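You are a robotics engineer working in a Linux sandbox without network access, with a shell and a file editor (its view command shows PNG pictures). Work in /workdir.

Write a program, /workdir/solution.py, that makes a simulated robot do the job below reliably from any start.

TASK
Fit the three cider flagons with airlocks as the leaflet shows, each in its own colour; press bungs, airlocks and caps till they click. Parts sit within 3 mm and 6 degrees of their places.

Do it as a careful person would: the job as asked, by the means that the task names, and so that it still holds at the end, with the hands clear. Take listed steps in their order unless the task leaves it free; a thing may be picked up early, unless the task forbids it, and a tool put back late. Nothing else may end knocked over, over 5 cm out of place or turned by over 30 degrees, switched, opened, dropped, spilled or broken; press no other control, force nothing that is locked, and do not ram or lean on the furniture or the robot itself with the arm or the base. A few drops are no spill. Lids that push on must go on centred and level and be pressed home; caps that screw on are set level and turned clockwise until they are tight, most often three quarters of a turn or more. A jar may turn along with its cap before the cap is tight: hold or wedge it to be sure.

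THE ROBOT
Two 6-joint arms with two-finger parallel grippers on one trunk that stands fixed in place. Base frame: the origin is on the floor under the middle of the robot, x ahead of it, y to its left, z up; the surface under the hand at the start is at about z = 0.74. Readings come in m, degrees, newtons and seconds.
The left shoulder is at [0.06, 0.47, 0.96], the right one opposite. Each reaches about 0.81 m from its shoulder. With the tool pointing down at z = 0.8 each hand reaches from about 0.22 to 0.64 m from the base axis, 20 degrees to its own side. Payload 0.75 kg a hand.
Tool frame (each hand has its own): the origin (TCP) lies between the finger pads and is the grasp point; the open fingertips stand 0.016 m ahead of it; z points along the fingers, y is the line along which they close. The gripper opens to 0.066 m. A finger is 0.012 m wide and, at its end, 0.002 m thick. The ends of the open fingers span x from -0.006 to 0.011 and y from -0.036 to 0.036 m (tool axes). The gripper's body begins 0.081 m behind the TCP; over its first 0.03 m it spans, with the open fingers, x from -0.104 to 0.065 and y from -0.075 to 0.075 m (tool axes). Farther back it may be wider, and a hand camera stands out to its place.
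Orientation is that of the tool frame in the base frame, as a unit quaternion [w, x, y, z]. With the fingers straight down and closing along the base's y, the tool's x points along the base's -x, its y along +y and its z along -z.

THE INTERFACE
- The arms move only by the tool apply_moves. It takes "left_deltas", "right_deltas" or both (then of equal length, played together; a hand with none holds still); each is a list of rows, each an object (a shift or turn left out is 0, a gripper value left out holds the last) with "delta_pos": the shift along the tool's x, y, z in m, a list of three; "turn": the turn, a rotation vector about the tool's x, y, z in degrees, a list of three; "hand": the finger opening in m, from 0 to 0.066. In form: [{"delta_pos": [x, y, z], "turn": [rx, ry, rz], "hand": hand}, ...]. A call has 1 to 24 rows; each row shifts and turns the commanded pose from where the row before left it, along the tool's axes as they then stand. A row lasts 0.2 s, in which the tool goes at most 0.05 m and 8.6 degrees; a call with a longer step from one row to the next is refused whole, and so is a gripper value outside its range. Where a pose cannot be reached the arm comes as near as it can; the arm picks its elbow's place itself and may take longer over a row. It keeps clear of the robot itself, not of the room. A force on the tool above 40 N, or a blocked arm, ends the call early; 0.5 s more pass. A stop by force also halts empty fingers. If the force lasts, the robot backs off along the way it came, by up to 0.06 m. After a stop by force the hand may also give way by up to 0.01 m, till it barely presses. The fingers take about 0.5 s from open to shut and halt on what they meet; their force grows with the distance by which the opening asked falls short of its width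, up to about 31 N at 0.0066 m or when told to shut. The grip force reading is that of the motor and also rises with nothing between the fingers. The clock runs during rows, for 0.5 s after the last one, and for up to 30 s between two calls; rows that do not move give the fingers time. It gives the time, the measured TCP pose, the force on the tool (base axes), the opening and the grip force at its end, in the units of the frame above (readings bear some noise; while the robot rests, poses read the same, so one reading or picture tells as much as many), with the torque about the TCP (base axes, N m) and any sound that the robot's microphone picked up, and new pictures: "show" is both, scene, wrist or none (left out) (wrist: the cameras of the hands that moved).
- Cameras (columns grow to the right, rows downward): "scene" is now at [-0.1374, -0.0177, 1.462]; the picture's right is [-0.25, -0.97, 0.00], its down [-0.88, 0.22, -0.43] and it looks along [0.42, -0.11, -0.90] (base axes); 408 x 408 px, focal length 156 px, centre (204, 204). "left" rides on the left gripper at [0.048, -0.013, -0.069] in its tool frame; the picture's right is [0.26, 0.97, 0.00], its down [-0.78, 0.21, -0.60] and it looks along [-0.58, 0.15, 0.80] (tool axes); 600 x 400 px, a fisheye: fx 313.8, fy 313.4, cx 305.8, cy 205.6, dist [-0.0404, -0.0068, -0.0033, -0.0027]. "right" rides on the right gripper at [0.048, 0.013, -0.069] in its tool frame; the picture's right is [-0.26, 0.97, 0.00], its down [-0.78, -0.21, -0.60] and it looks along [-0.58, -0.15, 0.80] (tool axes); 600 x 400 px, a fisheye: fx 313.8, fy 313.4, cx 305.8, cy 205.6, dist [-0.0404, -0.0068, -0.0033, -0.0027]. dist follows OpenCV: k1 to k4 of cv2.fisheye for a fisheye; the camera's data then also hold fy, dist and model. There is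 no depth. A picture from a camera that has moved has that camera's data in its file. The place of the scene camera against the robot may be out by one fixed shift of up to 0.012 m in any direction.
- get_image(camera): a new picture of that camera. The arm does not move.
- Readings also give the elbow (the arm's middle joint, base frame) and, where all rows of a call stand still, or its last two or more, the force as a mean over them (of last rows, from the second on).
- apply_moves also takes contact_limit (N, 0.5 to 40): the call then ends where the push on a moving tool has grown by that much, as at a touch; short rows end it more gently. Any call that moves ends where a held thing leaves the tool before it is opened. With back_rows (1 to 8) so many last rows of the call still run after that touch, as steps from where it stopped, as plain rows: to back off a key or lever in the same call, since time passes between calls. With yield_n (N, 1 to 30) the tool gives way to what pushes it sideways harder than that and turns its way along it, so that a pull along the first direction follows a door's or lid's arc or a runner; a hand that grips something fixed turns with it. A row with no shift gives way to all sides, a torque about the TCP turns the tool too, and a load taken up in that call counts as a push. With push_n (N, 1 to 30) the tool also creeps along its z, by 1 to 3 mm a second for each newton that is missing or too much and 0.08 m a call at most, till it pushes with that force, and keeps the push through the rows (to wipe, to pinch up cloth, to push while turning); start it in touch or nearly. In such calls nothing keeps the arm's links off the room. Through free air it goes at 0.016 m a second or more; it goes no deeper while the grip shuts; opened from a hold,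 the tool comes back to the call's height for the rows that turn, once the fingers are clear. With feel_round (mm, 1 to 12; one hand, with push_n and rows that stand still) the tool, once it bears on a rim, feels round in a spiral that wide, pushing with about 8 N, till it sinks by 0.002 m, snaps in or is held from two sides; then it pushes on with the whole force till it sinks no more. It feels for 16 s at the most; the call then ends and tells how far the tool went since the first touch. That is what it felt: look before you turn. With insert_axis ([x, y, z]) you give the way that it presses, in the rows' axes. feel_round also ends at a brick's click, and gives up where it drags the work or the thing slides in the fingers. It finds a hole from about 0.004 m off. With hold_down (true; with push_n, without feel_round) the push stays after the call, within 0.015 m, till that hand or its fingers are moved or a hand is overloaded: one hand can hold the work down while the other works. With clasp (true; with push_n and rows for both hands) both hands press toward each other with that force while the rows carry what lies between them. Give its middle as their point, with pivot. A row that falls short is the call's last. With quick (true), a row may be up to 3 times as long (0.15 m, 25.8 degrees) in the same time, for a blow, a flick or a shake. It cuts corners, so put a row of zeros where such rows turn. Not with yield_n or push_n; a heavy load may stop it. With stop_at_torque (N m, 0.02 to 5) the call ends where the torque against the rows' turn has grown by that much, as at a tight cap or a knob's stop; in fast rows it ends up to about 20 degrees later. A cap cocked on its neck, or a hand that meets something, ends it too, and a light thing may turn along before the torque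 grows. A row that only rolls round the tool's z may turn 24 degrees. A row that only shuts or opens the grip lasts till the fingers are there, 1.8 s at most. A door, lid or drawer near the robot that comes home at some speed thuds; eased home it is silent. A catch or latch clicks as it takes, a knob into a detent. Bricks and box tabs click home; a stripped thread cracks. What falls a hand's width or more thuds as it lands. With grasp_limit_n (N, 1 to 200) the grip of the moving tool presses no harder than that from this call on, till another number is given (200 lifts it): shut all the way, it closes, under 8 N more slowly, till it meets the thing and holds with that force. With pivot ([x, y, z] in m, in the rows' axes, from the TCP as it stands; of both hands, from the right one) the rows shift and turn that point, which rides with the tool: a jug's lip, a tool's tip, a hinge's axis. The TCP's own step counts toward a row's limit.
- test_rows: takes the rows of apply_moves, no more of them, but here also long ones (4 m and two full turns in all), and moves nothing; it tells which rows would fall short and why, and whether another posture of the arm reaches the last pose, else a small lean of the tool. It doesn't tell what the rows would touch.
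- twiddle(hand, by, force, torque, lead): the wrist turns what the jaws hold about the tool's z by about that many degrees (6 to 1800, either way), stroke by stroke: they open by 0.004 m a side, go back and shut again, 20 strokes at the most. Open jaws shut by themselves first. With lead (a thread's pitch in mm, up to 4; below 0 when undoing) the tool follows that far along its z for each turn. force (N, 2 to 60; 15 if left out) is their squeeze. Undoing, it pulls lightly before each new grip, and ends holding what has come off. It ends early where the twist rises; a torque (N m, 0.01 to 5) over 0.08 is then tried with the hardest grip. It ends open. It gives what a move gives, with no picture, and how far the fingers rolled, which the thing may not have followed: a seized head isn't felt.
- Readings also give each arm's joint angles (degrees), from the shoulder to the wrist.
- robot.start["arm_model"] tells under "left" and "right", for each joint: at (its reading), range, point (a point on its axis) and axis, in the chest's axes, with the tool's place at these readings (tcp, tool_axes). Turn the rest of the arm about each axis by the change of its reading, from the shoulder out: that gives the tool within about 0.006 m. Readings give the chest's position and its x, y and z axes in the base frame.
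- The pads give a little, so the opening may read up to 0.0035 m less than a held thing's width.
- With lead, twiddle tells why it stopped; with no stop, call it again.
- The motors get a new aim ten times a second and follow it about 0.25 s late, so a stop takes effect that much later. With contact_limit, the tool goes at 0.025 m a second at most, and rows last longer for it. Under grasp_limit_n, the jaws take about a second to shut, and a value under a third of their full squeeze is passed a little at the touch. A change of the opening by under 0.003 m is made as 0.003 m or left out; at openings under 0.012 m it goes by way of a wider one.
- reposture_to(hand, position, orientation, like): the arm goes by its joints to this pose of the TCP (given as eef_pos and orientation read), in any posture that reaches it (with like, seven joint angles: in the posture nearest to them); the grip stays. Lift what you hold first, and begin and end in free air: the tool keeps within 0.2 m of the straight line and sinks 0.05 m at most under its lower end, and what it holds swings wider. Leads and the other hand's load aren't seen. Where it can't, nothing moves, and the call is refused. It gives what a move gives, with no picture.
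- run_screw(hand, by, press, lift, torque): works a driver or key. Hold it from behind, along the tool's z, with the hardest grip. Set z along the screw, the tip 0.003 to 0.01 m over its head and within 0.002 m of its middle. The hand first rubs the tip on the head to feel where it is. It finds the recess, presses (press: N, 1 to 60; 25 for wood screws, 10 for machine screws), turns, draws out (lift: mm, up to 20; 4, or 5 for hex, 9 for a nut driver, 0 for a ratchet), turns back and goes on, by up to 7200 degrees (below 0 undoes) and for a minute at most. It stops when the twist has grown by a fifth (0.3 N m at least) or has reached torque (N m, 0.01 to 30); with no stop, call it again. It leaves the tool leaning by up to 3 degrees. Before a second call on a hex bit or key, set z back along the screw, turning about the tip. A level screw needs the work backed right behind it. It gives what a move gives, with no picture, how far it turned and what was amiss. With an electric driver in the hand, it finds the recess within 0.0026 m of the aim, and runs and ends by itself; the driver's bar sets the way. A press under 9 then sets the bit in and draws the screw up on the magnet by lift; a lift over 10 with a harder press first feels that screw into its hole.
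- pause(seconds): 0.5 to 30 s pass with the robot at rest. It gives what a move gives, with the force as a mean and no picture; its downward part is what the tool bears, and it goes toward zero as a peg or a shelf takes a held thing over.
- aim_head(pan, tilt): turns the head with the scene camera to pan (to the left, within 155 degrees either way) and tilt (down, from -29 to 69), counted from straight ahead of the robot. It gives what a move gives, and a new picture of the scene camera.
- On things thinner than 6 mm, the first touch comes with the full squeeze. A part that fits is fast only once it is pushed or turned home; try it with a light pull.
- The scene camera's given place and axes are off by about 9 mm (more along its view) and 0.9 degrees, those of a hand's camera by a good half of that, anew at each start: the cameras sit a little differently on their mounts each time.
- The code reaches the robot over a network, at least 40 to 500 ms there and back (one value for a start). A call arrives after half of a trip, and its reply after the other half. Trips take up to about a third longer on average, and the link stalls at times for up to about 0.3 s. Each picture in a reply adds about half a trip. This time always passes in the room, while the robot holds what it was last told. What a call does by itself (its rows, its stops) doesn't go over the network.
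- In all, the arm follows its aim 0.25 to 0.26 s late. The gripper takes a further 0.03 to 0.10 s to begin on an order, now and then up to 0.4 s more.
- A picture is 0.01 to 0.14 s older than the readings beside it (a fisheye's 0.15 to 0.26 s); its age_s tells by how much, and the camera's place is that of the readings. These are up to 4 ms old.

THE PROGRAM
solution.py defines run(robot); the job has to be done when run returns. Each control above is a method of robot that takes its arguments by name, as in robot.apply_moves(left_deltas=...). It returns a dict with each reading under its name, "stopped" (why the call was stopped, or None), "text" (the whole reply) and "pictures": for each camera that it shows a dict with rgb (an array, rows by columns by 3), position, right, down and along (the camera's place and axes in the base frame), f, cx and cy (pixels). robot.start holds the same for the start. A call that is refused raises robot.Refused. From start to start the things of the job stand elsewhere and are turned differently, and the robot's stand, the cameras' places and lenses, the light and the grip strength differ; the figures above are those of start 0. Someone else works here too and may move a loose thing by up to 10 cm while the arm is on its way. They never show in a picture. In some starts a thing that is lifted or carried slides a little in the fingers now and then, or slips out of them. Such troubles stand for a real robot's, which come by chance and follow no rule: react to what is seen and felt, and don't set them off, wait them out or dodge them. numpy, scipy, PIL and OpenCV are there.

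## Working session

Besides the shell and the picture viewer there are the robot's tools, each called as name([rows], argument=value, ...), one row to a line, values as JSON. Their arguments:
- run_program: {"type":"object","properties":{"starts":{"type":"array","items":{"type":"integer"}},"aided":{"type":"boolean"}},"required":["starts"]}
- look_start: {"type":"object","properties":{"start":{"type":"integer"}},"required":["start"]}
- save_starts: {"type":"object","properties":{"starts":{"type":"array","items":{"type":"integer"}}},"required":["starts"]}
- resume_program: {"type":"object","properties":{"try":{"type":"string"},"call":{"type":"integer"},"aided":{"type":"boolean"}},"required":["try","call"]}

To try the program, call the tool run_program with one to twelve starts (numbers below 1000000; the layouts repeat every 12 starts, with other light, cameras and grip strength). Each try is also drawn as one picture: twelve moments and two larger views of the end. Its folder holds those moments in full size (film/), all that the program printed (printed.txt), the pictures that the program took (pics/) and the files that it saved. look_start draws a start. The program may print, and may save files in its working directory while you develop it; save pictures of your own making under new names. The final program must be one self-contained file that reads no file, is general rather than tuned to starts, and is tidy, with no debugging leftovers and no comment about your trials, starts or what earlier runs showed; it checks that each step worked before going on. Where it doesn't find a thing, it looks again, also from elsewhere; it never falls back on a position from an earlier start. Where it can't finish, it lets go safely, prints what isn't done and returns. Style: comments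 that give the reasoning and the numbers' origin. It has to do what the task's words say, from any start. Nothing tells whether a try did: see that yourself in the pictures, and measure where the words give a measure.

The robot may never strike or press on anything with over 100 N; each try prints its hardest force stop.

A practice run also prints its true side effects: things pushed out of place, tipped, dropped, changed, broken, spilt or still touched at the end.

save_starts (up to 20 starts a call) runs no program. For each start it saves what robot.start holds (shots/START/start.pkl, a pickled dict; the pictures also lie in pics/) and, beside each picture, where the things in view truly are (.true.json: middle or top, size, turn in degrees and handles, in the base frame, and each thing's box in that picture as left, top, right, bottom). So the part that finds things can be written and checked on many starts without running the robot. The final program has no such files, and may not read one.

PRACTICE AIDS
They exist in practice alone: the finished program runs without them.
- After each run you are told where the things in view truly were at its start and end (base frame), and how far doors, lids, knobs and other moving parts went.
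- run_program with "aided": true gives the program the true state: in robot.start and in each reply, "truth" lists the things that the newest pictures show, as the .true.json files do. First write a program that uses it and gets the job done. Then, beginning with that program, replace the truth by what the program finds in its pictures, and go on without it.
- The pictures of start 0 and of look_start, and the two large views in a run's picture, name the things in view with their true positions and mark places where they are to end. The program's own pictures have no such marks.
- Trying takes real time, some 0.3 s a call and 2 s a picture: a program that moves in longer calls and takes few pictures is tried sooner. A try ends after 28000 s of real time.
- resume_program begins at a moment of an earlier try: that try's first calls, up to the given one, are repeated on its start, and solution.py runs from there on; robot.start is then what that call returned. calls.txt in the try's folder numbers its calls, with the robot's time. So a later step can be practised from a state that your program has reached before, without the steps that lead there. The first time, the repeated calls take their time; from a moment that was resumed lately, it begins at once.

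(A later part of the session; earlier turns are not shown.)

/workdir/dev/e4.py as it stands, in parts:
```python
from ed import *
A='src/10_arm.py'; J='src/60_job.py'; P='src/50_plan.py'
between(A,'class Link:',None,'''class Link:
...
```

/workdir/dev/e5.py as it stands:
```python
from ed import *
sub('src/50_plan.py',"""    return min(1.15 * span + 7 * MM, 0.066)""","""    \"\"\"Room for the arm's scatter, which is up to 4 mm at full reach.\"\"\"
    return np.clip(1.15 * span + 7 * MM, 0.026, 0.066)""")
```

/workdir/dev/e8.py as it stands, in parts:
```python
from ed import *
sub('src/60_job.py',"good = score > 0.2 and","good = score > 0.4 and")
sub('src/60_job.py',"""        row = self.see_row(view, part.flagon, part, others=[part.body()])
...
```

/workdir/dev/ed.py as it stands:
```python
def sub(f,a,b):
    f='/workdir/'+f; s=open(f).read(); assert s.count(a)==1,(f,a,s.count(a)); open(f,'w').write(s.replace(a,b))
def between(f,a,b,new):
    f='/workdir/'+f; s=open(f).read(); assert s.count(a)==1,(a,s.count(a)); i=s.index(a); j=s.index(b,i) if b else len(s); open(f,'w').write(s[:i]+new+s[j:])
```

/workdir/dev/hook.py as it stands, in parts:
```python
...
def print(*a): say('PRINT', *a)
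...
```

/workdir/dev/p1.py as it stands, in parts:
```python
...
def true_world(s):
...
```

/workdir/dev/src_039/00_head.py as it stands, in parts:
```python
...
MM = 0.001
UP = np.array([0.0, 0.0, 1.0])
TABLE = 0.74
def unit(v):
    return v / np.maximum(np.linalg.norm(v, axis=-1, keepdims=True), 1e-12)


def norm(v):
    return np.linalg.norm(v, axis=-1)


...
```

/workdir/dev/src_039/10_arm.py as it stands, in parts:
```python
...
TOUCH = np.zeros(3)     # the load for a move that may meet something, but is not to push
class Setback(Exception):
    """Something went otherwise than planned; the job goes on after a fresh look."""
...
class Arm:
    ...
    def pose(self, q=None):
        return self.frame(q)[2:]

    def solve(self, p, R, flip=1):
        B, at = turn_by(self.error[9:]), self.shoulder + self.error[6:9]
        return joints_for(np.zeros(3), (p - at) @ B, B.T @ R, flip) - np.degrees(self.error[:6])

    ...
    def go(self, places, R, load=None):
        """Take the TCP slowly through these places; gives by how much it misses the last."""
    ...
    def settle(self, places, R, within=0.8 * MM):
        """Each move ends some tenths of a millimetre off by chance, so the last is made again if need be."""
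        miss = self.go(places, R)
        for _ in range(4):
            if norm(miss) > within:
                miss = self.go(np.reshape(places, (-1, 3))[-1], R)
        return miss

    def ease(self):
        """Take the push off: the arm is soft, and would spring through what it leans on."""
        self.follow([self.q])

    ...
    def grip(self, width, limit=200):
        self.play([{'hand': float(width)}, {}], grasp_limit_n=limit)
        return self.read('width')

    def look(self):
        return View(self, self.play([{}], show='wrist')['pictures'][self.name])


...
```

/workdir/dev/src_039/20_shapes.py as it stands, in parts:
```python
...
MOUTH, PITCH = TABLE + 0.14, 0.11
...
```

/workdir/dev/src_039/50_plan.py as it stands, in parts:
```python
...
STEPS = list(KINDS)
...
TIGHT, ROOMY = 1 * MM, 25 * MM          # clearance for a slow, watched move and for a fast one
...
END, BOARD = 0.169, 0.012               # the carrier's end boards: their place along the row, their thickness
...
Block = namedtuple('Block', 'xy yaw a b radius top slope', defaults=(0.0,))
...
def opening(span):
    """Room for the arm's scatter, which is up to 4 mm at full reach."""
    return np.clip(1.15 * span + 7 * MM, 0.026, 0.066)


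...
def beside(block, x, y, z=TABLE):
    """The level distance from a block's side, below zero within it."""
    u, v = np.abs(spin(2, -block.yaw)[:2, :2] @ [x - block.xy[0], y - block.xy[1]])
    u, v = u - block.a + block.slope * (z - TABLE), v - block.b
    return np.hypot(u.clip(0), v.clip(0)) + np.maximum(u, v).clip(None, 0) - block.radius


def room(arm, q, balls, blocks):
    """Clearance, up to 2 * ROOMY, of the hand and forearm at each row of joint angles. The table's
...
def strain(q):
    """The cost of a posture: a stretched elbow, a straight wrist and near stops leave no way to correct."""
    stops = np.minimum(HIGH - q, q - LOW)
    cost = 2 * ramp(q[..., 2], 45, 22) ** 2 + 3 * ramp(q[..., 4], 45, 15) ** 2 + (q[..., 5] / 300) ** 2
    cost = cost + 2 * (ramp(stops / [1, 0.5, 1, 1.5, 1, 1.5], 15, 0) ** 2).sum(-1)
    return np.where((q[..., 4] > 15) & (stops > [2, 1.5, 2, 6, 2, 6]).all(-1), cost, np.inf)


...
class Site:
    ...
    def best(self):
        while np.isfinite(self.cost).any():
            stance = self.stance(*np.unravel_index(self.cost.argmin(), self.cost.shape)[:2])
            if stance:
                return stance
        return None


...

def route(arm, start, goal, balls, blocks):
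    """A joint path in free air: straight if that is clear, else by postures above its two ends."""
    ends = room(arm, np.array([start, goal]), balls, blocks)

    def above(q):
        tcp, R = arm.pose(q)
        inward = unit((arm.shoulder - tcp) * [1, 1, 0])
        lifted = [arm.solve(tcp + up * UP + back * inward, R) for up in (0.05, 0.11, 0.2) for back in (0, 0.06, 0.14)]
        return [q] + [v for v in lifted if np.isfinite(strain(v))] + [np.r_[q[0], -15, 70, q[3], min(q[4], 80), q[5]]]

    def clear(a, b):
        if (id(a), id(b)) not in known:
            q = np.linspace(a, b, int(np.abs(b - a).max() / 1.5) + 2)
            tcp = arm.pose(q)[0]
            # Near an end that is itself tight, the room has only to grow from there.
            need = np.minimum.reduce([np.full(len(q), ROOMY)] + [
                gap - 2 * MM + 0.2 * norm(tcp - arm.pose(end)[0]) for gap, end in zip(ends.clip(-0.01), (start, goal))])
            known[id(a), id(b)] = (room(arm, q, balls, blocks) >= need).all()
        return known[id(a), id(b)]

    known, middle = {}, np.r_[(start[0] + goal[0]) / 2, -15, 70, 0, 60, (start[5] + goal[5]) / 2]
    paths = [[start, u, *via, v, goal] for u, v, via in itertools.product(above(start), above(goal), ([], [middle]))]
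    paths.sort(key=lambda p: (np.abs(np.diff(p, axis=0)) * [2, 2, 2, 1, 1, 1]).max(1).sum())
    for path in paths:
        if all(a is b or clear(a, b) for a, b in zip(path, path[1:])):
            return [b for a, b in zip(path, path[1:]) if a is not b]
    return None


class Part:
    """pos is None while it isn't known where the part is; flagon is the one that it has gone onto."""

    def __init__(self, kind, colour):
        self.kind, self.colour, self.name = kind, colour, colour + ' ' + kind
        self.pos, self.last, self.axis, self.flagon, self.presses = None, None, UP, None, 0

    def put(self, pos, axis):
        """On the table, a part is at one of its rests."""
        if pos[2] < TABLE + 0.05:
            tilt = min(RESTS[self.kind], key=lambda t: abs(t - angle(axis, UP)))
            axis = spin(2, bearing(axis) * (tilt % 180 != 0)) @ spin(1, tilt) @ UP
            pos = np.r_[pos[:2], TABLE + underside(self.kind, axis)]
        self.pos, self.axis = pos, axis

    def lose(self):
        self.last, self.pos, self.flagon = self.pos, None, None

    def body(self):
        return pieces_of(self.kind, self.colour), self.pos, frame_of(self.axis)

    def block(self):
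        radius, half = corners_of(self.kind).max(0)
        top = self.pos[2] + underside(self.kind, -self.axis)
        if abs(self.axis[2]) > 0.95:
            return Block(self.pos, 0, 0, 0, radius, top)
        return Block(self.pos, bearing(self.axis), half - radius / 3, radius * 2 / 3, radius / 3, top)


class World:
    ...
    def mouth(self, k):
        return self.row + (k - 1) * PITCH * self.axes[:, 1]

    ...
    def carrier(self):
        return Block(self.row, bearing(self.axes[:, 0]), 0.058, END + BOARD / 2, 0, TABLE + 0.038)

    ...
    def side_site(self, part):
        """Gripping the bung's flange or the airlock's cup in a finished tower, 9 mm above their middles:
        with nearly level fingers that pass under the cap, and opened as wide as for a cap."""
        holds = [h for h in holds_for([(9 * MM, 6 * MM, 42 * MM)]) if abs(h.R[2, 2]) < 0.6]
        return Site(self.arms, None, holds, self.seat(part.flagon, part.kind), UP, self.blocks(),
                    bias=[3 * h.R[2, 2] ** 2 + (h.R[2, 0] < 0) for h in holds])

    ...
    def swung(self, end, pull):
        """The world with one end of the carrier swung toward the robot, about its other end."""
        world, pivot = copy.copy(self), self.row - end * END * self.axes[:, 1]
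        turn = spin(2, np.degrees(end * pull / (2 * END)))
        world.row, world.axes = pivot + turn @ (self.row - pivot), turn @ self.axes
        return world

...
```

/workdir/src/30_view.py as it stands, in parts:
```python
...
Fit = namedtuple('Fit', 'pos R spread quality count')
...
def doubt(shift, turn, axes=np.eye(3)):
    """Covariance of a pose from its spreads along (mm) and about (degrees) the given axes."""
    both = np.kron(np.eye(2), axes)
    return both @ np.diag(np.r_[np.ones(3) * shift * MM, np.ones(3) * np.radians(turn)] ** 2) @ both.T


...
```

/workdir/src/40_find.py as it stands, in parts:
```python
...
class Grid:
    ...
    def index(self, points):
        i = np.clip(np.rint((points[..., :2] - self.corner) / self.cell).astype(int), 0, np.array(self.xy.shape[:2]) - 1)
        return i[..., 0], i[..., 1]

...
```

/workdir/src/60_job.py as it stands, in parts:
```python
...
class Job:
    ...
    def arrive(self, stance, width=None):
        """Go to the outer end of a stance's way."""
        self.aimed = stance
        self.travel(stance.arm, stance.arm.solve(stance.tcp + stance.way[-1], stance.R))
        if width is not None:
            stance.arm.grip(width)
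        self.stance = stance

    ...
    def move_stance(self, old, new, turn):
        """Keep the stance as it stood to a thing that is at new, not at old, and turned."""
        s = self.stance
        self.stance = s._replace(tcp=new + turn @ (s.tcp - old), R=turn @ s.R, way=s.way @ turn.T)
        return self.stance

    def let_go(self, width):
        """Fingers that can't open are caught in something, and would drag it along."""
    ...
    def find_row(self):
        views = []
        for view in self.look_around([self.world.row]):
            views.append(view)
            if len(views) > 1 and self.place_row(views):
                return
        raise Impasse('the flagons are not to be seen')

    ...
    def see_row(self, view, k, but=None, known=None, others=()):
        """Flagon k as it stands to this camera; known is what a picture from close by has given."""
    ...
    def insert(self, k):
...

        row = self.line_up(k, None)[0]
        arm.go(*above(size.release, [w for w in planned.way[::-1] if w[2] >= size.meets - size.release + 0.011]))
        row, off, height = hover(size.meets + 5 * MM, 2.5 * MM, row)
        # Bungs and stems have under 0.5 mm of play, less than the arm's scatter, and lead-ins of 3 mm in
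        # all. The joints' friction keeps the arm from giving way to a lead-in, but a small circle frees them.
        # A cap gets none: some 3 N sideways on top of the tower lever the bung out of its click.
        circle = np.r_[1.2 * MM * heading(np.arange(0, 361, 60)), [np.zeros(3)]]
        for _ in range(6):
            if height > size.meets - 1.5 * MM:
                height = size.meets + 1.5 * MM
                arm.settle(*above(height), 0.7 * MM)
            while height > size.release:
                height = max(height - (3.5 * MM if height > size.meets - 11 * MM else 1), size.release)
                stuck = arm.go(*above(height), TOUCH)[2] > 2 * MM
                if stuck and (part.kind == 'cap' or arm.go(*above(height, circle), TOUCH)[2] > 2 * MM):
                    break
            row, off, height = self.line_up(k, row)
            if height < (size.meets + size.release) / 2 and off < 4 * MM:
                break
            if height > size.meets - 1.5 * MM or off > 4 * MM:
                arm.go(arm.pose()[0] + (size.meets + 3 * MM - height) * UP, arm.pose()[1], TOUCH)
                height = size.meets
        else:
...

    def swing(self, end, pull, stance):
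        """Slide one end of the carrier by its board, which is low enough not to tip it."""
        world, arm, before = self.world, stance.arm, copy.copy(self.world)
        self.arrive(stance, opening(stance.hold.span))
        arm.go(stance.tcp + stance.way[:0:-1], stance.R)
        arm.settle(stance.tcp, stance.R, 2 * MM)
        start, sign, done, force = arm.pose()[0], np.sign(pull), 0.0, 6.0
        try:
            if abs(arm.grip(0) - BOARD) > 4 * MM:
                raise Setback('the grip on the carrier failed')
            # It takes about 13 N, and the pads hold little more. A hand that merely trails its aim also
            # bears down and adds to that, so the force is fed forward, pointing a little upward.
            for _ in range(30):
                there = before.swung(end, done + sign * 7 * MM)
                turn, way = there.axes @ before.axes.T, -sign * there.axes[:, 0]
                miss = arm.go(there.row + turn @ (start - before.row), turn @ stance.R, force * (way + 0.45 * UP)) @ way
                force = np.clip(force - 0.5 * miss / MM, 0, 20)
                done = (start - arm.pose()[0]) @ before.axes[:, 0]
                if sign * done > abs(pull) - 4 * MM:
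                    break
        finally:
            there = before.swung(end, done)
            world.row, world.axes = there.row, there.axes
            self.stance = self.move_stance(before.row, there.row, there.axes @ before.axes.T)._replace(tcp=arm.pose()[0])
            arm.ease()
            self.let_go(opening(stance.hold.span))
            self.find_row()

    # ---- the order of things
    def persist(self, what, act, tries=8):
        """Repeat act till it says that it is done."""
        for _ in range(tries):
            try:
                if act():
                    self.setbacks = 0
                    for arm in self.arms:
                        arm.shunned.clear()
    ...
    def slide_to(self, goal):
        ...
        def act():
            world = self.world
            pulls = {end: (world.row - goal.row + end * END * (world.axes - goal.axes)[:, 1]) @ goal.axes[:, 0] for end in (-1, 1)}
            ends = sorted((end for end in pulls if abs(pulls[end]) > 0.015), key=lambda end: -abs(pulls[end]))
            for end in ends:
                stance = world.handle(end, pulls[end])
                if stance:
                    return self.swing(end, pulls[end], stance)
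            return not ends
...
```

```bash
cd /workdir; awk '$1>=715 && $1<=815' runs/040_start40/log.txt | grep -vE "see_row" | cut -c1-130 | sed 's/       / /'
```

```text
718      v129 see_loose green cap q 0.82 n 140 moved [-2.1 -0.8  3. ] 0.2° est-true [ 4.  -4.9  3.5] ttilt 0
719  go5 z 788.5 miss [-0.9 -0.4  0.2] F [4.6 1.4 3.6] 
720      v130 see_loose green cap q 0.68 n 112 moved [ 0.2 -0.1  3. ] 0.5° est-true [ 4.2 -4.9  3.5] ttilt 0
721  go1 z 778.6 miss [-0.4 -0.5  0.5] F [-18.3  -7.7   3.1] 
722  go1 z 768.6 miss [-0.5 -0.3 -0.9] F [-18.   -8.1   3. ] 
723  grip 39.9 18.8
725      v131 see_held green cap q 0.74 n 102 moved [-0.  -0.2  0.3] 0.2° est-true [ 4.4 -4.7  2.9] ttilt 0
725 insert 1 clock 1294.3
725 arrive right lean 20 roll 0 cost 0.2 q [44 39 52  0 68 -3] clock 1294.3
727      v132 see_held green cap q 0.75 n 104 moved [-0.  -0.   0.1] 0.3° est-true [ 5.3 -2.7  3.3] ttilt 0
727    line_up off 3.8 in -47.7
728  go5 z 985.6 miss [-2.6  0.6  1.5] F [16.2 16.6  4.6] 
729  go1 z 978.6 miss [-1.7  0.9 -1.7] F [3.1 3.7 4.5] 
730  go1 z 978.6 miss [-1.   1.3 -0.7] F [-13.4 -13.   -4.1] 
731  go1 z 978.6 miss [-0.6  0.4 -1.2] F [ 7.2  8.4 -2.4] 
732  go1 z 978.6 miss [-0.5  0.1  2. ] F [16.  15.9  3.7] 
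733  go1 z 978.6 miss [0.5 1.1 2. ] F [-4.1 -4.3  0.4] 
734      v133 see_held green cap q 0.78 n 108 moved [ 0.  0. -0.] 0.1° est-true [ 5.  -2.8  3.4] ttilt 1
734    line_up off 1.2 in -6.6
735  go1 z 975.3 miss [ 0.7  0.8 -1.2] F [-1.6 -0.9  1.8] 
736   !! pop None 
736  go1 z 975.3 miss [-1.3 -0.7 -4.3] F [ 3.1  2.6 -4.2] 
737  go1 z 975.3 miss [0.7 0.9 3.4] F [-0.7 -1.1 -6.5] 
738  go1 z 975.3 miss [-0.3  0.2 -0.9] F [2.8 2.5 4.4] 
739  go1 z 975.3 miss [ 1.5  1.3 -0.2] F [-14.2 -14.2  -5. ] 
740  go1 z 971.8 miss [0.7 0.6 1.1] F [16.7 14.9  3.8] 
741  go1 z 970.3 miss [0.4 0.7 1.5] F [16.4 16.   3.3] 
742      v134 see_held green cap q 0.78 n 107 moved [-0. -0.  0.] 0.1° est-true [ 4.7 -3.1  2.9] ttilt 0
742    line_up off 0.5 in 2.6
744 press green cap clock 1322.8
744 arrive right lean 20 roll 0 cost 0.1 q [44 39 49  0 71 -3] clock 1322.8
746  grip 0.0 25.6
747      v135 see_fitted green cap q 0.88 n 146 moved [0.4 0.1 1.5] 0.4° est-true [ 4.9 -3.5  3.1] ttilt 0
748  go6 z 994.0 miss [-0.2 -0.2  1.1] F [18.7 17.8  4.8] 
749  go1 z 988.0 miss [ 0.  -0.3  0.2] F [18.7 16.6  4.8] 
750  go1 z 981.4 miss [0.3 0.2 2.4] F [17.6 15.5  4.9] 
751  push [503.1 -58.1 983.7] F [8.6 7.7 1.7]
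752  push [502.8 -58.2 983.8] F [4.9 4.7 0.1]
753  push [502.  -58.8 983.7] F [-1.8 -2.1 -1.2]
754  push [502.  -58.8 983.7] F [6.4 5.9 4.2]
755  push [501.7 -59.1 983.3] F [3.5 3.6 5.7]
756  push [502.5 -58.7 983. ] F [11.4 10.6 10.5]
757  push [502.5 -58.7 983. ] F [ 8.9  8.1 11.3]
758   !! snap None 
758  push [501.2 -59.5 982.1] F [0.7 0.9 7.9]
759  push [501.1 -59.5 982. ] F [ 5.1  4.3 11.1]
760  push [500.2 -60.1 981.5] F [-0.7 -0.4 11.3]
761  push [500.6 -59.9 981.4] F [ 8.8  8.6 18.2]
762  push [500.6 -60.3 981.3] F [ 4.3  3.7 17.1]
763  push [500.6 -61.  981.3] F [11.6 11.2 22.6]
764  push [500.5 -61.  981.2] F [ 4.7  4.5 20.6]
765  push [499.8 -61.  981.2] F [-1.1 -1.  19.4]
766  push [499.9 -61.2 981.1] F [ 3.1  2.8 23.1]
767  push [499.3 -61.7 981.4] F [-3.3 -3.5 21.2]
768  push [499.3 -61.6 981.3] F [ 2.4  1.4 26.1]
769  push [499.2 -61.4 981.3] F [-2.  -1.7 25. ]
770   !! None stopped in row 3 (right hand): the force on the tool passed its limit at 40 N (the reading 
770 PRINT fitting the green cap: stopped in row 3 (right hand): the force on the tool passed its limit at 40 N (the readings are f
771 press green cap clock 1358.6
771 arrive right lean 20 roll 0 cost 0.1 q [46 40 48 -6 73 15] clock 1358.6
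774  grip 0.0 0.1
775      v136 see_fitted green cap q 0.74 n 125 moved [ 0.9  0.2 -0.1] 0.3° est-true [ 4.9 -3.2  2.4] ttilt 0
776  go6 z 992.3 miss [2.3 1.5 3.4] F [18.1 16.8  5.8] 
777  go1 z 986.3 miss [1.3 1.8 3.7] F [17.6 18.   3.1] 
778  go1 z 986.3 miss [1.6 1.  4. ] F [16.7 16.9  4.8] 
779  go1 z 986.3 miss [1.  0.9 2.3] F [17.  18.1  4.7] 
780  go1 z 986.3 miss [-0.5 -0.1  0.3] F [3.2 2.8 0.1] 
781  go1 z 981.3 miss [0.6 0.1 1. ] F [17.7 16.1  4.1] 
782  push [503.9 -58.9 982.2] F [16.1 16.2  5.2]
783  push [503.5 -59.3 982.3] F [5.7 5.4 0. ]
784  push [503.4 -59.2 982.2] F [8.9 9.6 3.8]
785  push [502.7 -59.6 982.2] F [6.5 6.  5.5]
786  push [502.6 -59.5 982.2] F [11.9 11.4  8.9]
787  push [502.3 -59.6 982.3] F [6.7 6.8 7.7]
788  push [502.3 -59.9 982.1] F [13.3 13.3 13. ]
789  push [501.6 -60.3 981.7] F [12.9 12.9 14.9]
790  push [501.3 -60.8 981.6] F [12.5 12.1 16.9]
791  push [500.8 -61.2 981.6] F [ 2.5  2.2 12.4]
792  push [500.2 -61.4 981.6] F [ 3.   3.  15.4]
793  push [500.1 -61.7 981.6] F [-2.7 -2.9 13.2]
794  push [499.3 -62.7 981.4] F [-2.6 -3.  14.7]
795  push [499.3 -62.7 981.5] F [-3.9 -4.1 15. ]
796  push [499.3 -62.6 981.4] F [-4.6 -4.8 17.3]
797  push [500.  -62.  981.3] F [ 8.9  8.3 25.9]
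798  push [500.2 -62.1 981.2] F [13.7 12.6 30.6]
800 press_by_sides green bung clock 1397.4
800 arrive left lean -90 roll 0 cost 3.9 q [-64  60  66 119  59  43] clock 1397.4
805      v137 see_fitted green bung q 0.96 n 102 moved [ 0.5 -0.2  0.4] 1.2° est-true [ 3.8 -1.4  0.2] ttilt 0
806  go6 z 891.7 miss [ 1.4  2.2 -6.4] F [-7.7 12.7  5.1] 
807  go1 z 886.7 miss [ 1.7  1.  -3.8] F [-6.7 13.3  6.2] 
808  go1 z 886.7 miss [ 0.6  1.  -2.1] F [ 1.1  2.  -3. ] 
809  go1 z 886.7 miss [ 0.6  0.5 -1.6] F [ 3.2 -8.3 -5.2] 
810  go1 z 886.7 miss [ 0.5  0.5 -1.5] F [ 3.3 -8.  -5.3] 
811  go1 z 886.7 miss [ 0.4  0.4 -1.4] F [ 2.9 -5.7 -5. ] 
812  grip 34.7 33.3
813  push [490.6 -53.3 884.9] F [ 2.7 -4.6 -0.2]
814  push [490.5 -53.1 884.8] F [  6.7 -13.2   0.2]
815  push [490.5 -53.  884.9] F [ 5.1 -9.   2.7]
```

```bash
cd /workdir; for x in 37:815 38:646 39:1045 40:899 44:552 44:659; do s=${x%:*}; c=${x#*:}; echo "== $x"; awk -v c=$c '$1<=c' runs/040_start$s/log.txt | grep arrive | tail -1;  awk -v c=$c '$1>=c-5 && $1<=c+1' runs/040_start$s/log.txt | grep -vE "see_" | cut -c1-100 | sed 's/       / /'; done
```

```text
== 37:815
801 arrive right lean 10 roll 0 cost 0.0 q [46 35 55 -5 82  0] clock 1268.7
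810  push [457.1 -80.5 978.2] F [10.1 11.   9.5]
811  push [456.7 -80.9 978.4] F [0.3 0.9 4.7]
812  push [456.4 -81.4 978.5] F [-2.6 -2.6  3.8]
813  push [456.5 -81.4 978.4] F [3.3 3.6 8.8]
814  push [456.1 -81.7 978.4] F [-2.  -2.5  5.9]
815   !! snap, pop None 
815  push [456.3 -81.7 977.5] F [ 6.3  5.6 13.5]
816  push [456.3 -81.6 977.5] F [1.1 0.9 9.8]
== 38:646
633 arrive right lean 10 roll 0 cost 0.0 q [43 33 58  1 82 -2] clock 1171.9
641  go1 z 979.1 miss [0.6 0.2 0.2] F [9.7 9.8 5.9] 
642  push [459.2 -98.4 979.3] F [-0.8 -0.4  0.5]
643  push [458.9 -98.4 979.2] F [-0.3 -0.4  2.3]
644  push [458.4 -98.9 978.9] F [6.  5.2 9. ]
645   !! snap None 
645  push [458.9 -98.6 977.9] F [ 8.6  7.5 10.7]
646   !! pop None 
647   !! snap None 
647 take purple cap [ 324.9 -207.5  751.5] clock 1192.5
647 arrive right lean 10 roll 0 cost 0.3 q [ 50  28 114 -15  42 107] clock 1192.5
== 39:1045
1029 arrive left lean 10 roll 0 cost 0.0 q [-30  27  67  -1  78   2] clock 1715.0
1040  push [506.3 206.  981.2] F [ 5.4 -3.   2.9]
1041  push [506.4 205.9 981. ] F [ 7.6 -4.5  7.2]
1042  push [506.3 206.3 980.8] F [11.6 -6.3 10.8]
1043  push [506.1 206.3 980.8] F [ 4.2 -2.   7.5]
1044  push [505.8 206.2 980.3] F [ 8.6 -4.6 10.1]
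1045   !! snap, pop None 
1045  push [505.8 206.3 979.6] F [11.1 -6.1 12.5]
1046  push [505.9 206.3 979.7] F [ 3.1 -1.7 10.9]
== 40:899
887 arrive left lean 20 roll -0 cost 0.2 q [-44  41  49   1  73  -2] clock 1548.7
894  go1 z 971.9 miss [-1.1  1.7 -2.5] F [-4.6  5.   0.5] 
895  go1 z 971.9 miss [ 1.3 -0.3  0.4] F [-11.5  11.5  -2.5] 
896  go1 z 971.9 miss [-0.4 -0.7 -0.8] F [ 12.7 -13.1   1.4] 
897  go1 z 971.9 miss [ 0.2  0.3 -0.6] F [ 6.8 -5.8 -0.1] 
898  go1 z 968.4 miss [ 0.4 -0.2 -1.1] F [ 13.4 -12.7   3.7] 
899   !! pop None 
899  go1 z 966.9 miss [-1.2  1.1 -1.5] F [-1.6  0.6 -1.6] 
900    line_up off 1.3 in 4.7
== 44:552
540 arrive right lean 10 roll 0 cost 0.0 q [28 13 89  3 68 -1] clock 917.7
547  push [ 454.8 -252.7  980.1] F [4.  1.7 4.5]
548  push [ 454.8 -252.7  980. ] F [9.3 4.6 9.6]
549  push [ 454.6 -253.   980. ] F [3.5 1.8 6.9]
550  push [ 454.4 -253.1  979.9] F [ 7.8  3.8 10.9]
551  push [ 454.  -253.5  979.8] F [ 5.6  3.  10.6]
552   !! snap, pop None 
552  push [ 454.  -253.1  979. ] F [ 9.2  4.8 13.9]
553  push [ 453.8 -253.3  978.9] F [ 6.1  2.7 13.8]
== 44:659
645 arrive right lean 10 roll -0 cost 0.0 q [39 25 74  3 72  2] clock 1084.0
654  go1 z 975.4 miss [ 0.  -0.2  0.9] F [6.7 5.5 2.6] 
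655  go1 z 975.4 miss [ 0.2  0.1 -1.2] F [7.4 5.  3. ] 
656  go1 z 975.4 miss [-0.6  0.2 -0.9] F [-5.2 -5.1 -4.9] 
657  go1 z 975.4 miss [-0.2  0.5 -0.1] F [-10.3  -7.5  -3.7] 
658  go1 z 971.9 miss [ 0.2  0.5 -1.7] F [-4.2 -2.6 -0.1] 
659   !! pop None 
659  go1 z 970.4 miss [ 0.1 -0.6 -1.4] F [ 6.7  7.1 -2.5] 
660    line_up off 0.4 in 2.4
```

```bash
cd /workdir; awk '$1>=488 && $1<=545' runs/040_start41/log.txt | grep -vE "see_row" | cut -c1-130 | sed 's/       / /' | head -75; echo ======; awk '$1>=655 && $1<=672' runs/040_start46/log.txt | grep -vE "see_row" | cut -c1-130 | sed 's/       / /' | head -30
```

```text
488  grip 21.0 18.0
490      v94 see_held white bell q 0.86 n 137 moved [-0.1 -0.   0.1] 1.2° est-true [12.8  4.6  0.9] ttilt 0
490 insert 1 clock 896.7
490 arrive right lean 24 roll -1 cost 0.3 q [42 23 78  3 60 -4] clock 896.7
492      v95 see_held white bell q 0.90 n 145 moved [ 0.1  0.1 -0.2] 0.2° est-true [12.8  1.   2.7] ttilt 1
492    line_up off 6.2 in -42.9
493  go4 z 1010.6 miss [-0.7  0.1 -0.3] F [1.4 2.2 4.7] 
494  go1 z 1003.6 miss [-0.8 -0.7 -0.9] F [2.5 2.5 4.2] 
495  go1 z 1003.6 miss [ 0.3 -0.6 -0.8] F [-3.9 -4.2 -0.3] 
496      v96 see_held white bell q 0.87 n 141 moved [-0. -0.  0.] 0.2° est-true [12.1  1.7  3.1] ttilt 1
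496    line_up off 1.1 in -4.0
497  go1 z 1000.4 miss [-0.3  0.2 -1.1] F [-2.6 -2.4  0.2] 
498  go1 z 1000.4 miss [-0.2 -0.6 -1.7] F [ 6.4  4.7 -0.8] 
499  go1 z 1000.4 miss [-0.6 -0.9 -1.7] F [ 2.8  1.8 -2.8] 
500  go1 z 1000.4 miss [-0.8 -0.9 -1.3] F [-0.5  0.  -3.1] 
501  go1 z 1000.4 miss [-0.4 -1.4 -0.6] F [-3.7 -3.3 -5.5] 
502  go1 z 996.9 miss [1.  1.4 3. ] F [1.7 1.3 5.4] 
503  go8 z 996.9 miss [-0.7 -0.9  3.3] F [ 9.8  7.8 -0.4] 
504      v97 see_held white bell q 0.87 n 139 moved [-0.2 -0.1  0.3] 0.2° est-true [11.7  0.9  2.9] ttilt 0
504    line_up off 1.1 in -2.1
505  go1 z 1001.2 miss [-0.6  0.4 -0.4] F [-1.4 -0.8 -4.7] 
506  go1 z 999.7 miss [-0.5 -0.3  3.2] F [-10.   -9.4  -4.6] 
507  go1 z 999.7 miss [-1.   1.5  0.9] F [-5.  -4.   0.2] 
508  go1 z 999.7 miss [-0.4  0.1 -0.4] F [7.7 7.1 3.3] 
509  go1 z 996.2 miss [0.5 1.3 1.7] F [-3.5 -2.8  0.3] 
510  go1 z 992.7 miss [0.8 1.3 4.4] F [-1.  -0.4 -0.7] 
511  go8 z 992.7 miss [1.  1.  2.6] F [10.8  8.5  1.2] 
512      v98 see_held white bell q 0.90 n 146 moved [ 0.2  0.1 -0.3] 0.2° est-true [12.1  1.6  2.7] ttilt 0
512    line_up off 1.7 in 3.0
513  go1 z 991.9 miss [0.8 1.5 3.9] F [12.3 11.1  2.6] 
514  go8 z 991.9 miss [ 0.5 -0.1  3.1] F [11.3  9.1  1.5] 
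515      v99 see_held white bell q 0.93 n 151 moved [ 0.  0. -0.] 0.1° est-true [12.6  1.4  2.4] ttilt 0
515    line_up off 0.7 in 3.2
516  go1 z 991.6 miss [-0.   1.1  2.1] F [-1.5 -1.9  2.3] 
517  go8 z 991.6 miss [2.  0.3 2. ] F [ 7.   5.  -2.2] 
518      v100 see_held white bell q 0.91 n 147 moved [-0.2 -0.1  0.3] 0.2° est-true [12.7  1.3  3.5] ttilt 1
518    line_up off 1.4 in 4.4
519  go1 z 990.5 miss [-0.2  1.5  3.4] F [1.7 0.5 5.1] 
520  go8 z 990.5 miss [ 2.4 -1.   3.5] F [ 8.2  6.7 -0.6] 
521      v101 see_held white bell q 0.94 n 152 moved [ 0.1  0.1 -0.1] 0.2° est-true [12.8  1.5  2.6] ttilt 0
521    line_up off 2.7 in 3.9
522  go1 z 990.7 miss [ 2.4 -0.7  4.2] F [10.2  7.4  0. ] 
523  go8 z 990.7 miss [1.  0.2 3.7] F [10.3  9.   1.5] 
524      v102 see_held white bell q 0.94 n 152 moved [ 0.1  0.  -0.1] 0.1° est-true [12.1  1.5  2.8] ttilt 0
524    line_up off 1.2 in 3.9
524 PRINT fitting the white bell: the white bell did not go in
525 insert 1 clock 955.6
525 arrive right lean 24 roll -0 cost 0.3 q [44 23 78 -5 60 16] clock 955.6
527      v103 see_held white bell q 0.93 n 151 moved [-0. -0.  0.] 0.1° est-true [12.   1.2  3.9] ttilt 1
527    line_up off 1.5 in -37.5
528  go4 z 1011.0 miss [1.3 0.3 2.7] F [1.9 1.1 4.3] 
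529  go1 z 1004.0 miss [-0.7  0.3  0.6] F [2.2 2.1 3.9] 
530      v104 see_held white bell q 0.89 n 144 moved [ 0.  0. -0.] 0.0° est-true [11.9  1.7  3.5] ttilt 1
530    line_up off 1.0 in -5.3
531  go1 z 1000.4 miss [-0.7 -0.   0.7] F [2.2 2.5 4.7] 
532  go1 z 1000.4 miss [ 0.3 -1.   0.2] F [-6.6 -6.4 -1.1] 
533  go1 z 1000.4 miss [0.7 0.4 0.7] F [4.6 6.2 1.1] 
534  go1 z 1000.4 miss [1.  0.3 0.9] F [6.3 4.9 1.7] 
535  go1 z 1000.4 miss [ 0.1 -0.2  0.4] F [-6.5 -5.3 -2.1] 
536  go1 z 996.9 miss [-0.6  0.7  2.3] F [2.1 1.5 4.8] 
537  go8 z 996.9 miss [-0.4  0.   2.8] F [11.5 10.3  1.8] 
538      v105 see_held white bell q 0.88 n 142 moved [-0.  -0.   0.1] 0.1° est-true [12.   1.5  2.3] ttilt 0
538    line_up off 1.1 in -1.5
539  go1 z 1001.4 miss [-0.3 -0.2  0.7] F [-5.7 -5.8 -5.1] 
540  go1 z 999.9 miss [ 0.8  0.2 -1. ] F [-0.6  0.   3.9] 
541  go1 z 999.9 miss [ 0.  -0.6  0.3] F [ 8.1  5.5 -1.9] 
542  go1 z 996.4 miss [-0.1  0.2  0.9] F [2.3 2.1 4.7] 
543  go1 z 992.9 miss [ 1.  -1.4  0.6] F [1.3 2.  5.2] 
544  go1 z 989.4 miss [ 0.9 -1.1  1.8] F [1.1 1.5 4.6] 
545  go1 z 985.9 miss [ 0.9 -0.7  1.2] F [1.2 1.3 5.3] 
======
655  go1 z 995.0 miss [-0.5  0.1 -0.1] F [12.5 15.1  1.6] 
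656  go1 z 991.5 miss [-0.3 -0.4 -3.1] F [4.  5.1 4.2] 
657  go1 z 988.0 miss [1.  0.1 0.8] F [-10.3 -12.4  -2. ] 
658  go1 z 984.5 miss [-1.1 -1.  -6.9] F [6.  6.4 4.2] 
659  go1 z 981.0 miss [-0.3 -0.7 -3.3] F [-9.1 -9.9 -1.7] 
660  go1 z 969.5 miss [-0.1 -0.2 -2.1] F [2.6 3.2 4.2] 
661      v119 see_held white bell q 0.96 n 156 moved [0.3 1.1 0. ] 3.5° est-true [ 0.1 -5.1  3.4] ttilt 4
661    line_up off 3.6 in 27.1
662  go1 z 970.3 miss [-0.7  1.  -0.3] F [-11.8 -14.2  -3.6] 
663  go1 z 970.3 miss [-0.7  0.8 -0.4] F [-8.9 -8.5 -2.2] 
664  go1 z 970.3 miss [-1.2  0.1  0.4] F [-12.9 -13.6  -2.9] 
665  go1 z 970.3 miss [-1.1 -0.4 -0.9] F [ 7.8 11.4  2.8] 
666  go1 z 970.3 miss [ 0.4  0.5 -2.4] F [ 7.9 10.7  1.9] 
667      v120 see_held white bell q 0.96 n 146 moved [0.7 2.4 0.4] 7.6° est-true [ 0.1 -5.8  3.5] ttilt 11
667    line_up off 2.1 in 28.3
667 PRINT fitting the white bell: a place is out of reach
667 insert 2 clock 1093.4
667 put_down None clock 1093.4
667 arrive right lean -31 roll 0 cost 0.0 q [ 31  32 105  18  70  21] clock 1093.4
670  go6 z 800.4 miss [ 0.1 -0.9  1.7] F [2.4 0.4 3.6] 
671  go1 z 790.8 miss [-0.2 -0.3  1.5] F [3.4 0.6 5.4] 
```

```bash
cd /workdir/dev; cat > e10.py <<'E'
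from ed import *
sub('src/10_arm.py','''                miss = self.go(np.reshape(places, (-1, 3))[-1], R)
        return miss
''','''                miss = self.go(np.reshape(places, (-1, 3))[-1], R)
                if norm(miss) > 7 * MM:
                    raise Setback('something is in the way')
        return miss
''')
between('src/50_plan.py','def route(','class Part','''def route(arm, start, goal, balls, blocks, wanted=ROOMY):
    """A joint path in free air: straight if that is clear, else by postures above its two ends,
    else with less room than is wanted."""
    ends = room(arm, np.array([start, goal]), balls, blocks)

    def above(q):
        tcp, R = arm.pose(q)
        inward = unit((arm.shoulder - tcp) * [1, 1, 0])
        lifted = [arm.solve(tcp + up * UP + back * inward, R) for up in (0.05, 0.11, 0.2) for back in (0, 0.06, 0.14)]
        return [q] + [v for v in lifted if np.isfinite(strain(v))] + [np.r_[q[0], -15, 70, q[3], min(q[4], 80), q[5]]]

    def clear(a, b):
        if (id(a), id(b)) not in known:
            q = np.linspace(a, b, int(np.abs(b - a).max() / 1.5) + 2)
            tcp = arm.pose(q)[0]
            # Near an end that is itself tight, the room has only to grow from there.
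            need = np.minimum.reduce([np.full(len(q), wanted)] + [
                gap - 2 * MM + 0.2 * norm(tcp - arm.pose(end)[0]) for gap, end in zip(ends.clip(-0.01), (start, goal))])
            known[id(a), id(b)] = (room(arm, q, balls, blocks) >= need).all()
        return known[id(a), id(b)]

    known, middle = {}, np.r_[(start[0] + goal[0]) / 2, -15, 70, 0, 60, (start[5] + goal[5]) / 2]
    paths = [[start, u, *via, v, goal] for u, v, via in itertools.product(above(start), above(goal), ([], [middle]))]
    paths.sort(key=lambda p: (np.abs(np.diff(p, axis=0)) * [2, 2, 2, 1, 1, 1]).max(1).sum())
    for path in paths:
        if all(a is b or clear(a, b) for a, b in zip(path, path[1:])):
            return [b for a, b in zip(path, path[1:]) if a is not b]
    return route(arm, start, goal, balls, blocks, wanted * 0.6) if wanted > 6 * MM else None


''')
between('src/60_job.py','    def swing(self','    # ---- the order of things','''    def swing(self, end, pull, stance):
        """Slide one end of the carrier by its board, which is low enough not to tip it."""
        world, arm, planned = self.world, stance.arm, copy.copy(self.world)
        self.arrive(stance, opening(stance.hold.span))
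        self.see_row(arm.look(), 1 + end, known=Fit(world.mouth(1 + end), world.axes, doubt([4, 4, 3], [0.5, 0.5, 1]), 0.0, 0))
        stance, before = self.move_stance(planned.row, world.row, world.axes @ planned.axes.T), copy.copy(world)
        arm.go(stance.tcp + stance.way[:0:-1], stance.R)
        arm.settle(stance.tcp, stance.R, 2 * MM)
        start, sign, done, force, lift = arm.pose()[0], np.sign(pull), 0.0, 6.0, 2.0
        try:
            if abs(arm.grip(0) - BOARD) > 4 * MM:
                raise Setback('the grip on the carrier failed')
            # It takes about 13 N, and the pads hold little more. A hand that merely trails its aim also
            # bears down and adds to that, so the force is fed forward, with as much lift as keeps it level.
            for _ in range(30):
                there = before.swung(end, done + sign * 7 * MM)
                turn, way = there.axes @ before.axes.T, -sign * there.axes[:, 0]
                miss = arm.go(there.row + turn @ (start - before.row), turn @ stance.R, force * way + lift * UP) / MM
                more = np.clip(force - 0.5 * miss @ way, 0, 24) - force
                force, lift = force + more, np.clip(lift + 0.4 * more - 0.8 * miss[2], -5, 11)
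                done = (start - arm.pose()[0]) @ before.axes[:, 0]
                if sign * done > abs(pull) - 4 * MM:
                    break
        finally:
            there = before.swung(end, done)
            world.row, world.axes = there.row, there.axes
            self.stance = self.move_stance(before.row, there.row, there.axes @ before.axes.T)._replace(tcp=arm.pose()[0])
            arm.ease()
            self.let_go(opening(stance.hold.span))
            self.find_row()

''')
sub('src/60_job.py','''            ends = sorted((end for end in pulls if abs(pulls[end]) > 0.015), key=lambda end: -abs(pulls[end]))
''','''            # Two swings also walk the carrier some 20 mm along its row, toward the end that moves last.
            astray = (world.row - goal.row) @ goal.axes[:, 1]
            ends = sorted((end for end in pulls if abs(pulls[end]) > 0.015), key=lambda end: -end * astray)
''')
sub('src/60_job.py','''        for _ in range(6):
            if height > size.meets - 1.5 * MM:''','''        # The hand is taken to be stuck where it stays this far above its aim, as it may also do by chance.
        for give in np.arange(2, 8) * MM:
            if height > size.meets - 1.5 * MM:''')
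sub('src/60_job.py','''                stuck = arm.go(*above(height), TOUCH)[2] > 2 * MM
                if stuck and (part.kind == 'cap' or arm.go(*above(height, circle), TOUCH)[2] > 2 * MM):''','''                stuck = arm.go(*above(height), TOUCH)[2] > give
                if stuck and (part.kind == 'cap' or arm.go(*above(height, circle), TOUCH)[2] > give):''')
E
python e10.py; cat > p8.py <<'E'
from p1 import *
# repair stances with all towers complete, over carrier places
W=true_world(0); W.fixtures=W.fixtures[:1]
for i,p in enumerate(W.parts): p.flagon=i%3
for x in (.38,.4,.45,.5,.53):
  for y in (-.33,-.25,-.15,-.05,0,.05,.15):
    W.row=np.array([x,y,MOUTH]); W.fixtures=[Block(np.array([x,y-.32]),0,.03,.095,0,TABLE+.026),Block(np.array([x+.31,y]),0,.0965,.21,0,TABLE+.265,.0965/.265)]; out=[]
    for p in W.parts:
        if p.kind in('bung','airlock'):
            s=W.side_site(p).best(); out.append('%s%4.1f'%(s.arm.name[0],s.cost) if s else '  -  ')
    print(x,y,*out)
E
python p8.py
```

```text
0.38 -0.33 r 4.0 r 4.1 r 4.0 r 3.9 r 3.9 r 3.9
0.38 -0.25 r 4.0 r 4.1 l 3.9 r 3.9 r 3.9 r 3.9
0.38 -0.15 r 4.1 r 4.1 l 3.9 r 3.9 r 3.9 l 3.9
0.38 -0.05 r 4.0 r 4.1 l 3.9 r 3.9 r 3.9 l 3.9
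0.38 0 r 4.0 r 4.1 l 3.9 r 3.9 r 3.9 l 3.9
0.38 0.05 r 4.0 l 4.1 l 3.9 r 3.9 l 3.9 l 3.9
0.38 0.15 r 4.0 l 4.1 l 3.9 r 3.9 l 3.9 l 3.9
0.4 -0.33 r 3.9 r 4.0 r 3.9 r 3.9 r 3.9 r 3.9
0.4 -0.25 r 4.0 r 4.0 l 3.9 r 3.9 r 3.9 r 3.9
0.4 -0.15 r 4.0 r 4.0 l 3.9 r 3.9 r 3.9 l 3.9
0.4 -0.05 r 4.0 r 4.0 l 3.9 r 3.9 r 3.9 l 3.9
0.4 0 r 4.0 r 4.0 l 3.9 r 3.9 r 3.9 l 3.9
0.4 0.05 r 4.0 l 4.0 l 3.9 r 3.9 l 3.9 l 3.9
0.4 0.15 r 3.9 l 4.0 l 3.9 r 3.9 l 3.9 l 3.9
0.45 -0.33 r 3.9 r 3.9 r 3.9 r 3.9 r 3.9 r 3.9
0.45 -0.25 r 3.9 r 3.9 r 3.9 r 3.9 r 3.9 r 3.9
0.45 -0.15 r 3.9 r 3.9 l 3.9 r 3.9 r 3.9 r 3.9
0.45 -0.05 r 3.9 r 3.9 l 3.9 r 3.9 r 3.9 l 3.9
0.45 0 r 3.9 r 3.9 l 3.9 r 3.9 r 3.9 l 3.9
0.45 0.05 r 3.9 l 3.9 l 3.9 r 3.9 l 3.9 l 3.9
0.45 0.15 r 3.9 l 3.9 l 3.9 l 3.9 l 3.9 l 3.9
0.5 -0.33 r 3.9 r 3.9 r 3.9 r 3.9 r 3.9 r 3.9
0.5 -0.25 r 3.9 r 3.9 r 3.9 r 3.9 r 3.9 r 3.9
0.5 -0.15 r 3.9 r 3.9 l 3.9 r 3.9 r 3.9 r 3.9
0.5 -0.05 r 3.9 r 3.9 l 3.9 r 3.9 r 3.9 l 3.9
0.5 0 r 3.9 r 3.9 l 3.9 r 3.9 r 3.9 l 3.9
0.5 0.05 r 3.9 l 3.9 l 3.9 r 3.9 l 3.9 l 3.9
0.5 0.15 r 3.9 l 3.9 l 3.9 l 3.9 l 3.9 l 3.9
0.53 -0.33 r 3.9 r 3.9 r 3.9 r 3.9 r 3.9 r 3.9
0.53 -0.25 r 3.9 r 3.9 r 3.9 r 3.9 r 3.9 r 3.9
0.53 -0.15 r 3.9 r 3.9 l 3.9 r 3.9 r 3.9 r 3.9
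0.53 -0.05 r 3.9 r 3.9 l 3.9 r 3.9 r 3.9 l 3.9
0.53 0 r 3.9 r 3.9 l 3.9 r 3.9 r 3.9 l 3.9
0.53 0.05 r 3.9 l 3.9 l 3.9 r 3.9 l 3.9 l 3.9
0.53 0.15 r 3.9 l 3.9 l 3.9 l 3.9 l 3.9 l 3.9
```

```bash
cd /workdir/dev; head -c 900 p4.py; echo ...; python - <<'E'
from p1 import *
rows=[]
for s in range(12):
    W=true_world(s); c=W.row
    for p in W.parts:
        b=p.block(); ends=[p.pos+k*p.axis*.035*(p.kind=='airlock') for k in(-1,0,1)]
        gap=lambda B:min(beside(B,*e[:2,None])[0] for e in ends)
        rows.append((STEPS.index(p.kind),*(p.pos-c)[:2],min(norm(p.pos[:2]-a.shoulder[:2]) for a in W.arms),gap(W.carrier()),gap(W.fixtures[0]),gap(W.fixtures[1]),min(norm(p.pos[:2]-o.pos[:2]) for o in W.parts if o is not p),p.pos[0],p.pos[1]))
    print(s,c[:2],W.fixtures[1].xy[:2]-c[:2],W.fixtures[1].yaw)
rows=np.array(rows); pickle.dump(rows,open('rows.pkl','wb'))
for k in range(5):
    r=rows[rows[:,0]==k]*1000; print(STEPS[k],'dx dy reach carrier stand leaflet other x y\n  min',r[:,1:].min(0).round(),'\n  p10',np.percentile(r[:,1:],10,0).round(),'\n  max',r[:,1:].max(0).round())
E
```

```text
from p1 import *
def target(W,p): return 2-COLOURS.index(p.colour) if p.colour!='white' else min(set(range(3))-{x.flagon for x in W.parts if x.kind=='bell'})
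def do(W,Q,p,upto=None):
    for i in range(4):
        t0=time.time(); k=target(W,p); leg=W.plan(p,k,upto)
        if leg is None: print('  FAIL',p.name,p.pos,upto); return False
        a=leg.take.arm; g=lambda s:a.solve(s.tcp+s.way[-1],s.R); w=opening(leg.take.hold.span)
        r1=route(a,Q[a],g(leg.take),hand_balls(w),W.blocks()); r2=route(a,g(leg.take),g(leg.give),hand_balls(leg.take.hold.span,p.kind,leg.take.hold),W.blocks(p)); Q[a]=g(leg.give)
        seat=leg.site.rise>0; W.n+=1
        if V or not r1 or not r2 or leg.take.cost>6 or leg.give.cost>6: print('  ',p.name,upto or '',desc(leg.take),'->',desc(leg.give),'SEAT' if seat else leg.site.pos[:2],r1 and len(r1),r2 and len(r2),'t%.0f'%(time.time()-t0))
        p.pos,p.axis...
0 [ 0.4 -0.3] [ 0.36 -0.04] 0
1 [ 0.45 -0.2 ] [ 0.34 -0.05] -6
2 [ 0.45 -0.1 ] [0.34 0.03] 2.0
3 [0.5  0.05] [0.32 0.06] -14
4 [ 0.5  -0.05] [ 0.35 -0.07] 8
5 [ 0.45 -0.1 ] [0.33 0.09] 4
6 [0.45 0.  ] [ 0.28 -0.02] 5.0
7 [0.5  0.05] [ 0.34 -0.06] -4
8 [ 0.45 -0.25] [0.33 0.06] 8.0
9 [ 0.5  -0.15] [0.29 0.07] 4.0
10 [0.45 0.  ] [0.33 0.09] -9.0
11 [ 0.4  -0.25] [ 0.32 -0.07] -2.0
ring dx dy reach carrier stand leaflet other x y
  min [-152. -124.  208.   55.  144.   94.   81.  252. -424.] 
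  p10 [-146.   23.  351.   69.  270.  151.   88.  299.  -45.] 
  max [199. 472. 725. 329. 718. 438. 249. 699. 522.]
bung dx dy reach carrier stand leaflet other x y
  min [-156.    2.  297.   43.  247.   48.   76.  306. -248.] 
  p10 [-128.   86.  396.   56.  341.   65.   88.  352. -146.] 
  max [217. 513. 682. 338. 738. 470. 229. 708. 452.]
airlock dx dy reach carrier stand leaflet other x y
  min [-156. -510.  248.   12.   14.   31.   57.  290. -745.] 
  p10 [-128. -440.  323.   31.   34.   53.   73.  310. -598.] 
  max [223. 100. 737. 322. 322. 507. 200. 723.  -9.]
bell dx dy reach carrier stand leaflet other x y
  min [-166. -494.  199.   30.   32.   62.   48.  256. -728.] 
  p10 [-153. -438.  253.   61.   55.   96.   60.  302. -594.] 
  max [230. 114. 654. 333. 348. 497. 169. 680. 116.]
cap dx dy reach carrier stand leaflet other x y
  min [-150. -513.  246.   40.   55.   61.   76.  292. -763.] 
  p10 [-126. -385.  290.   46.   66.   92.   81.  314. -616.] 
  max [241. 128. 726. 339. 359. 473. 223. 741.  -6.]
```

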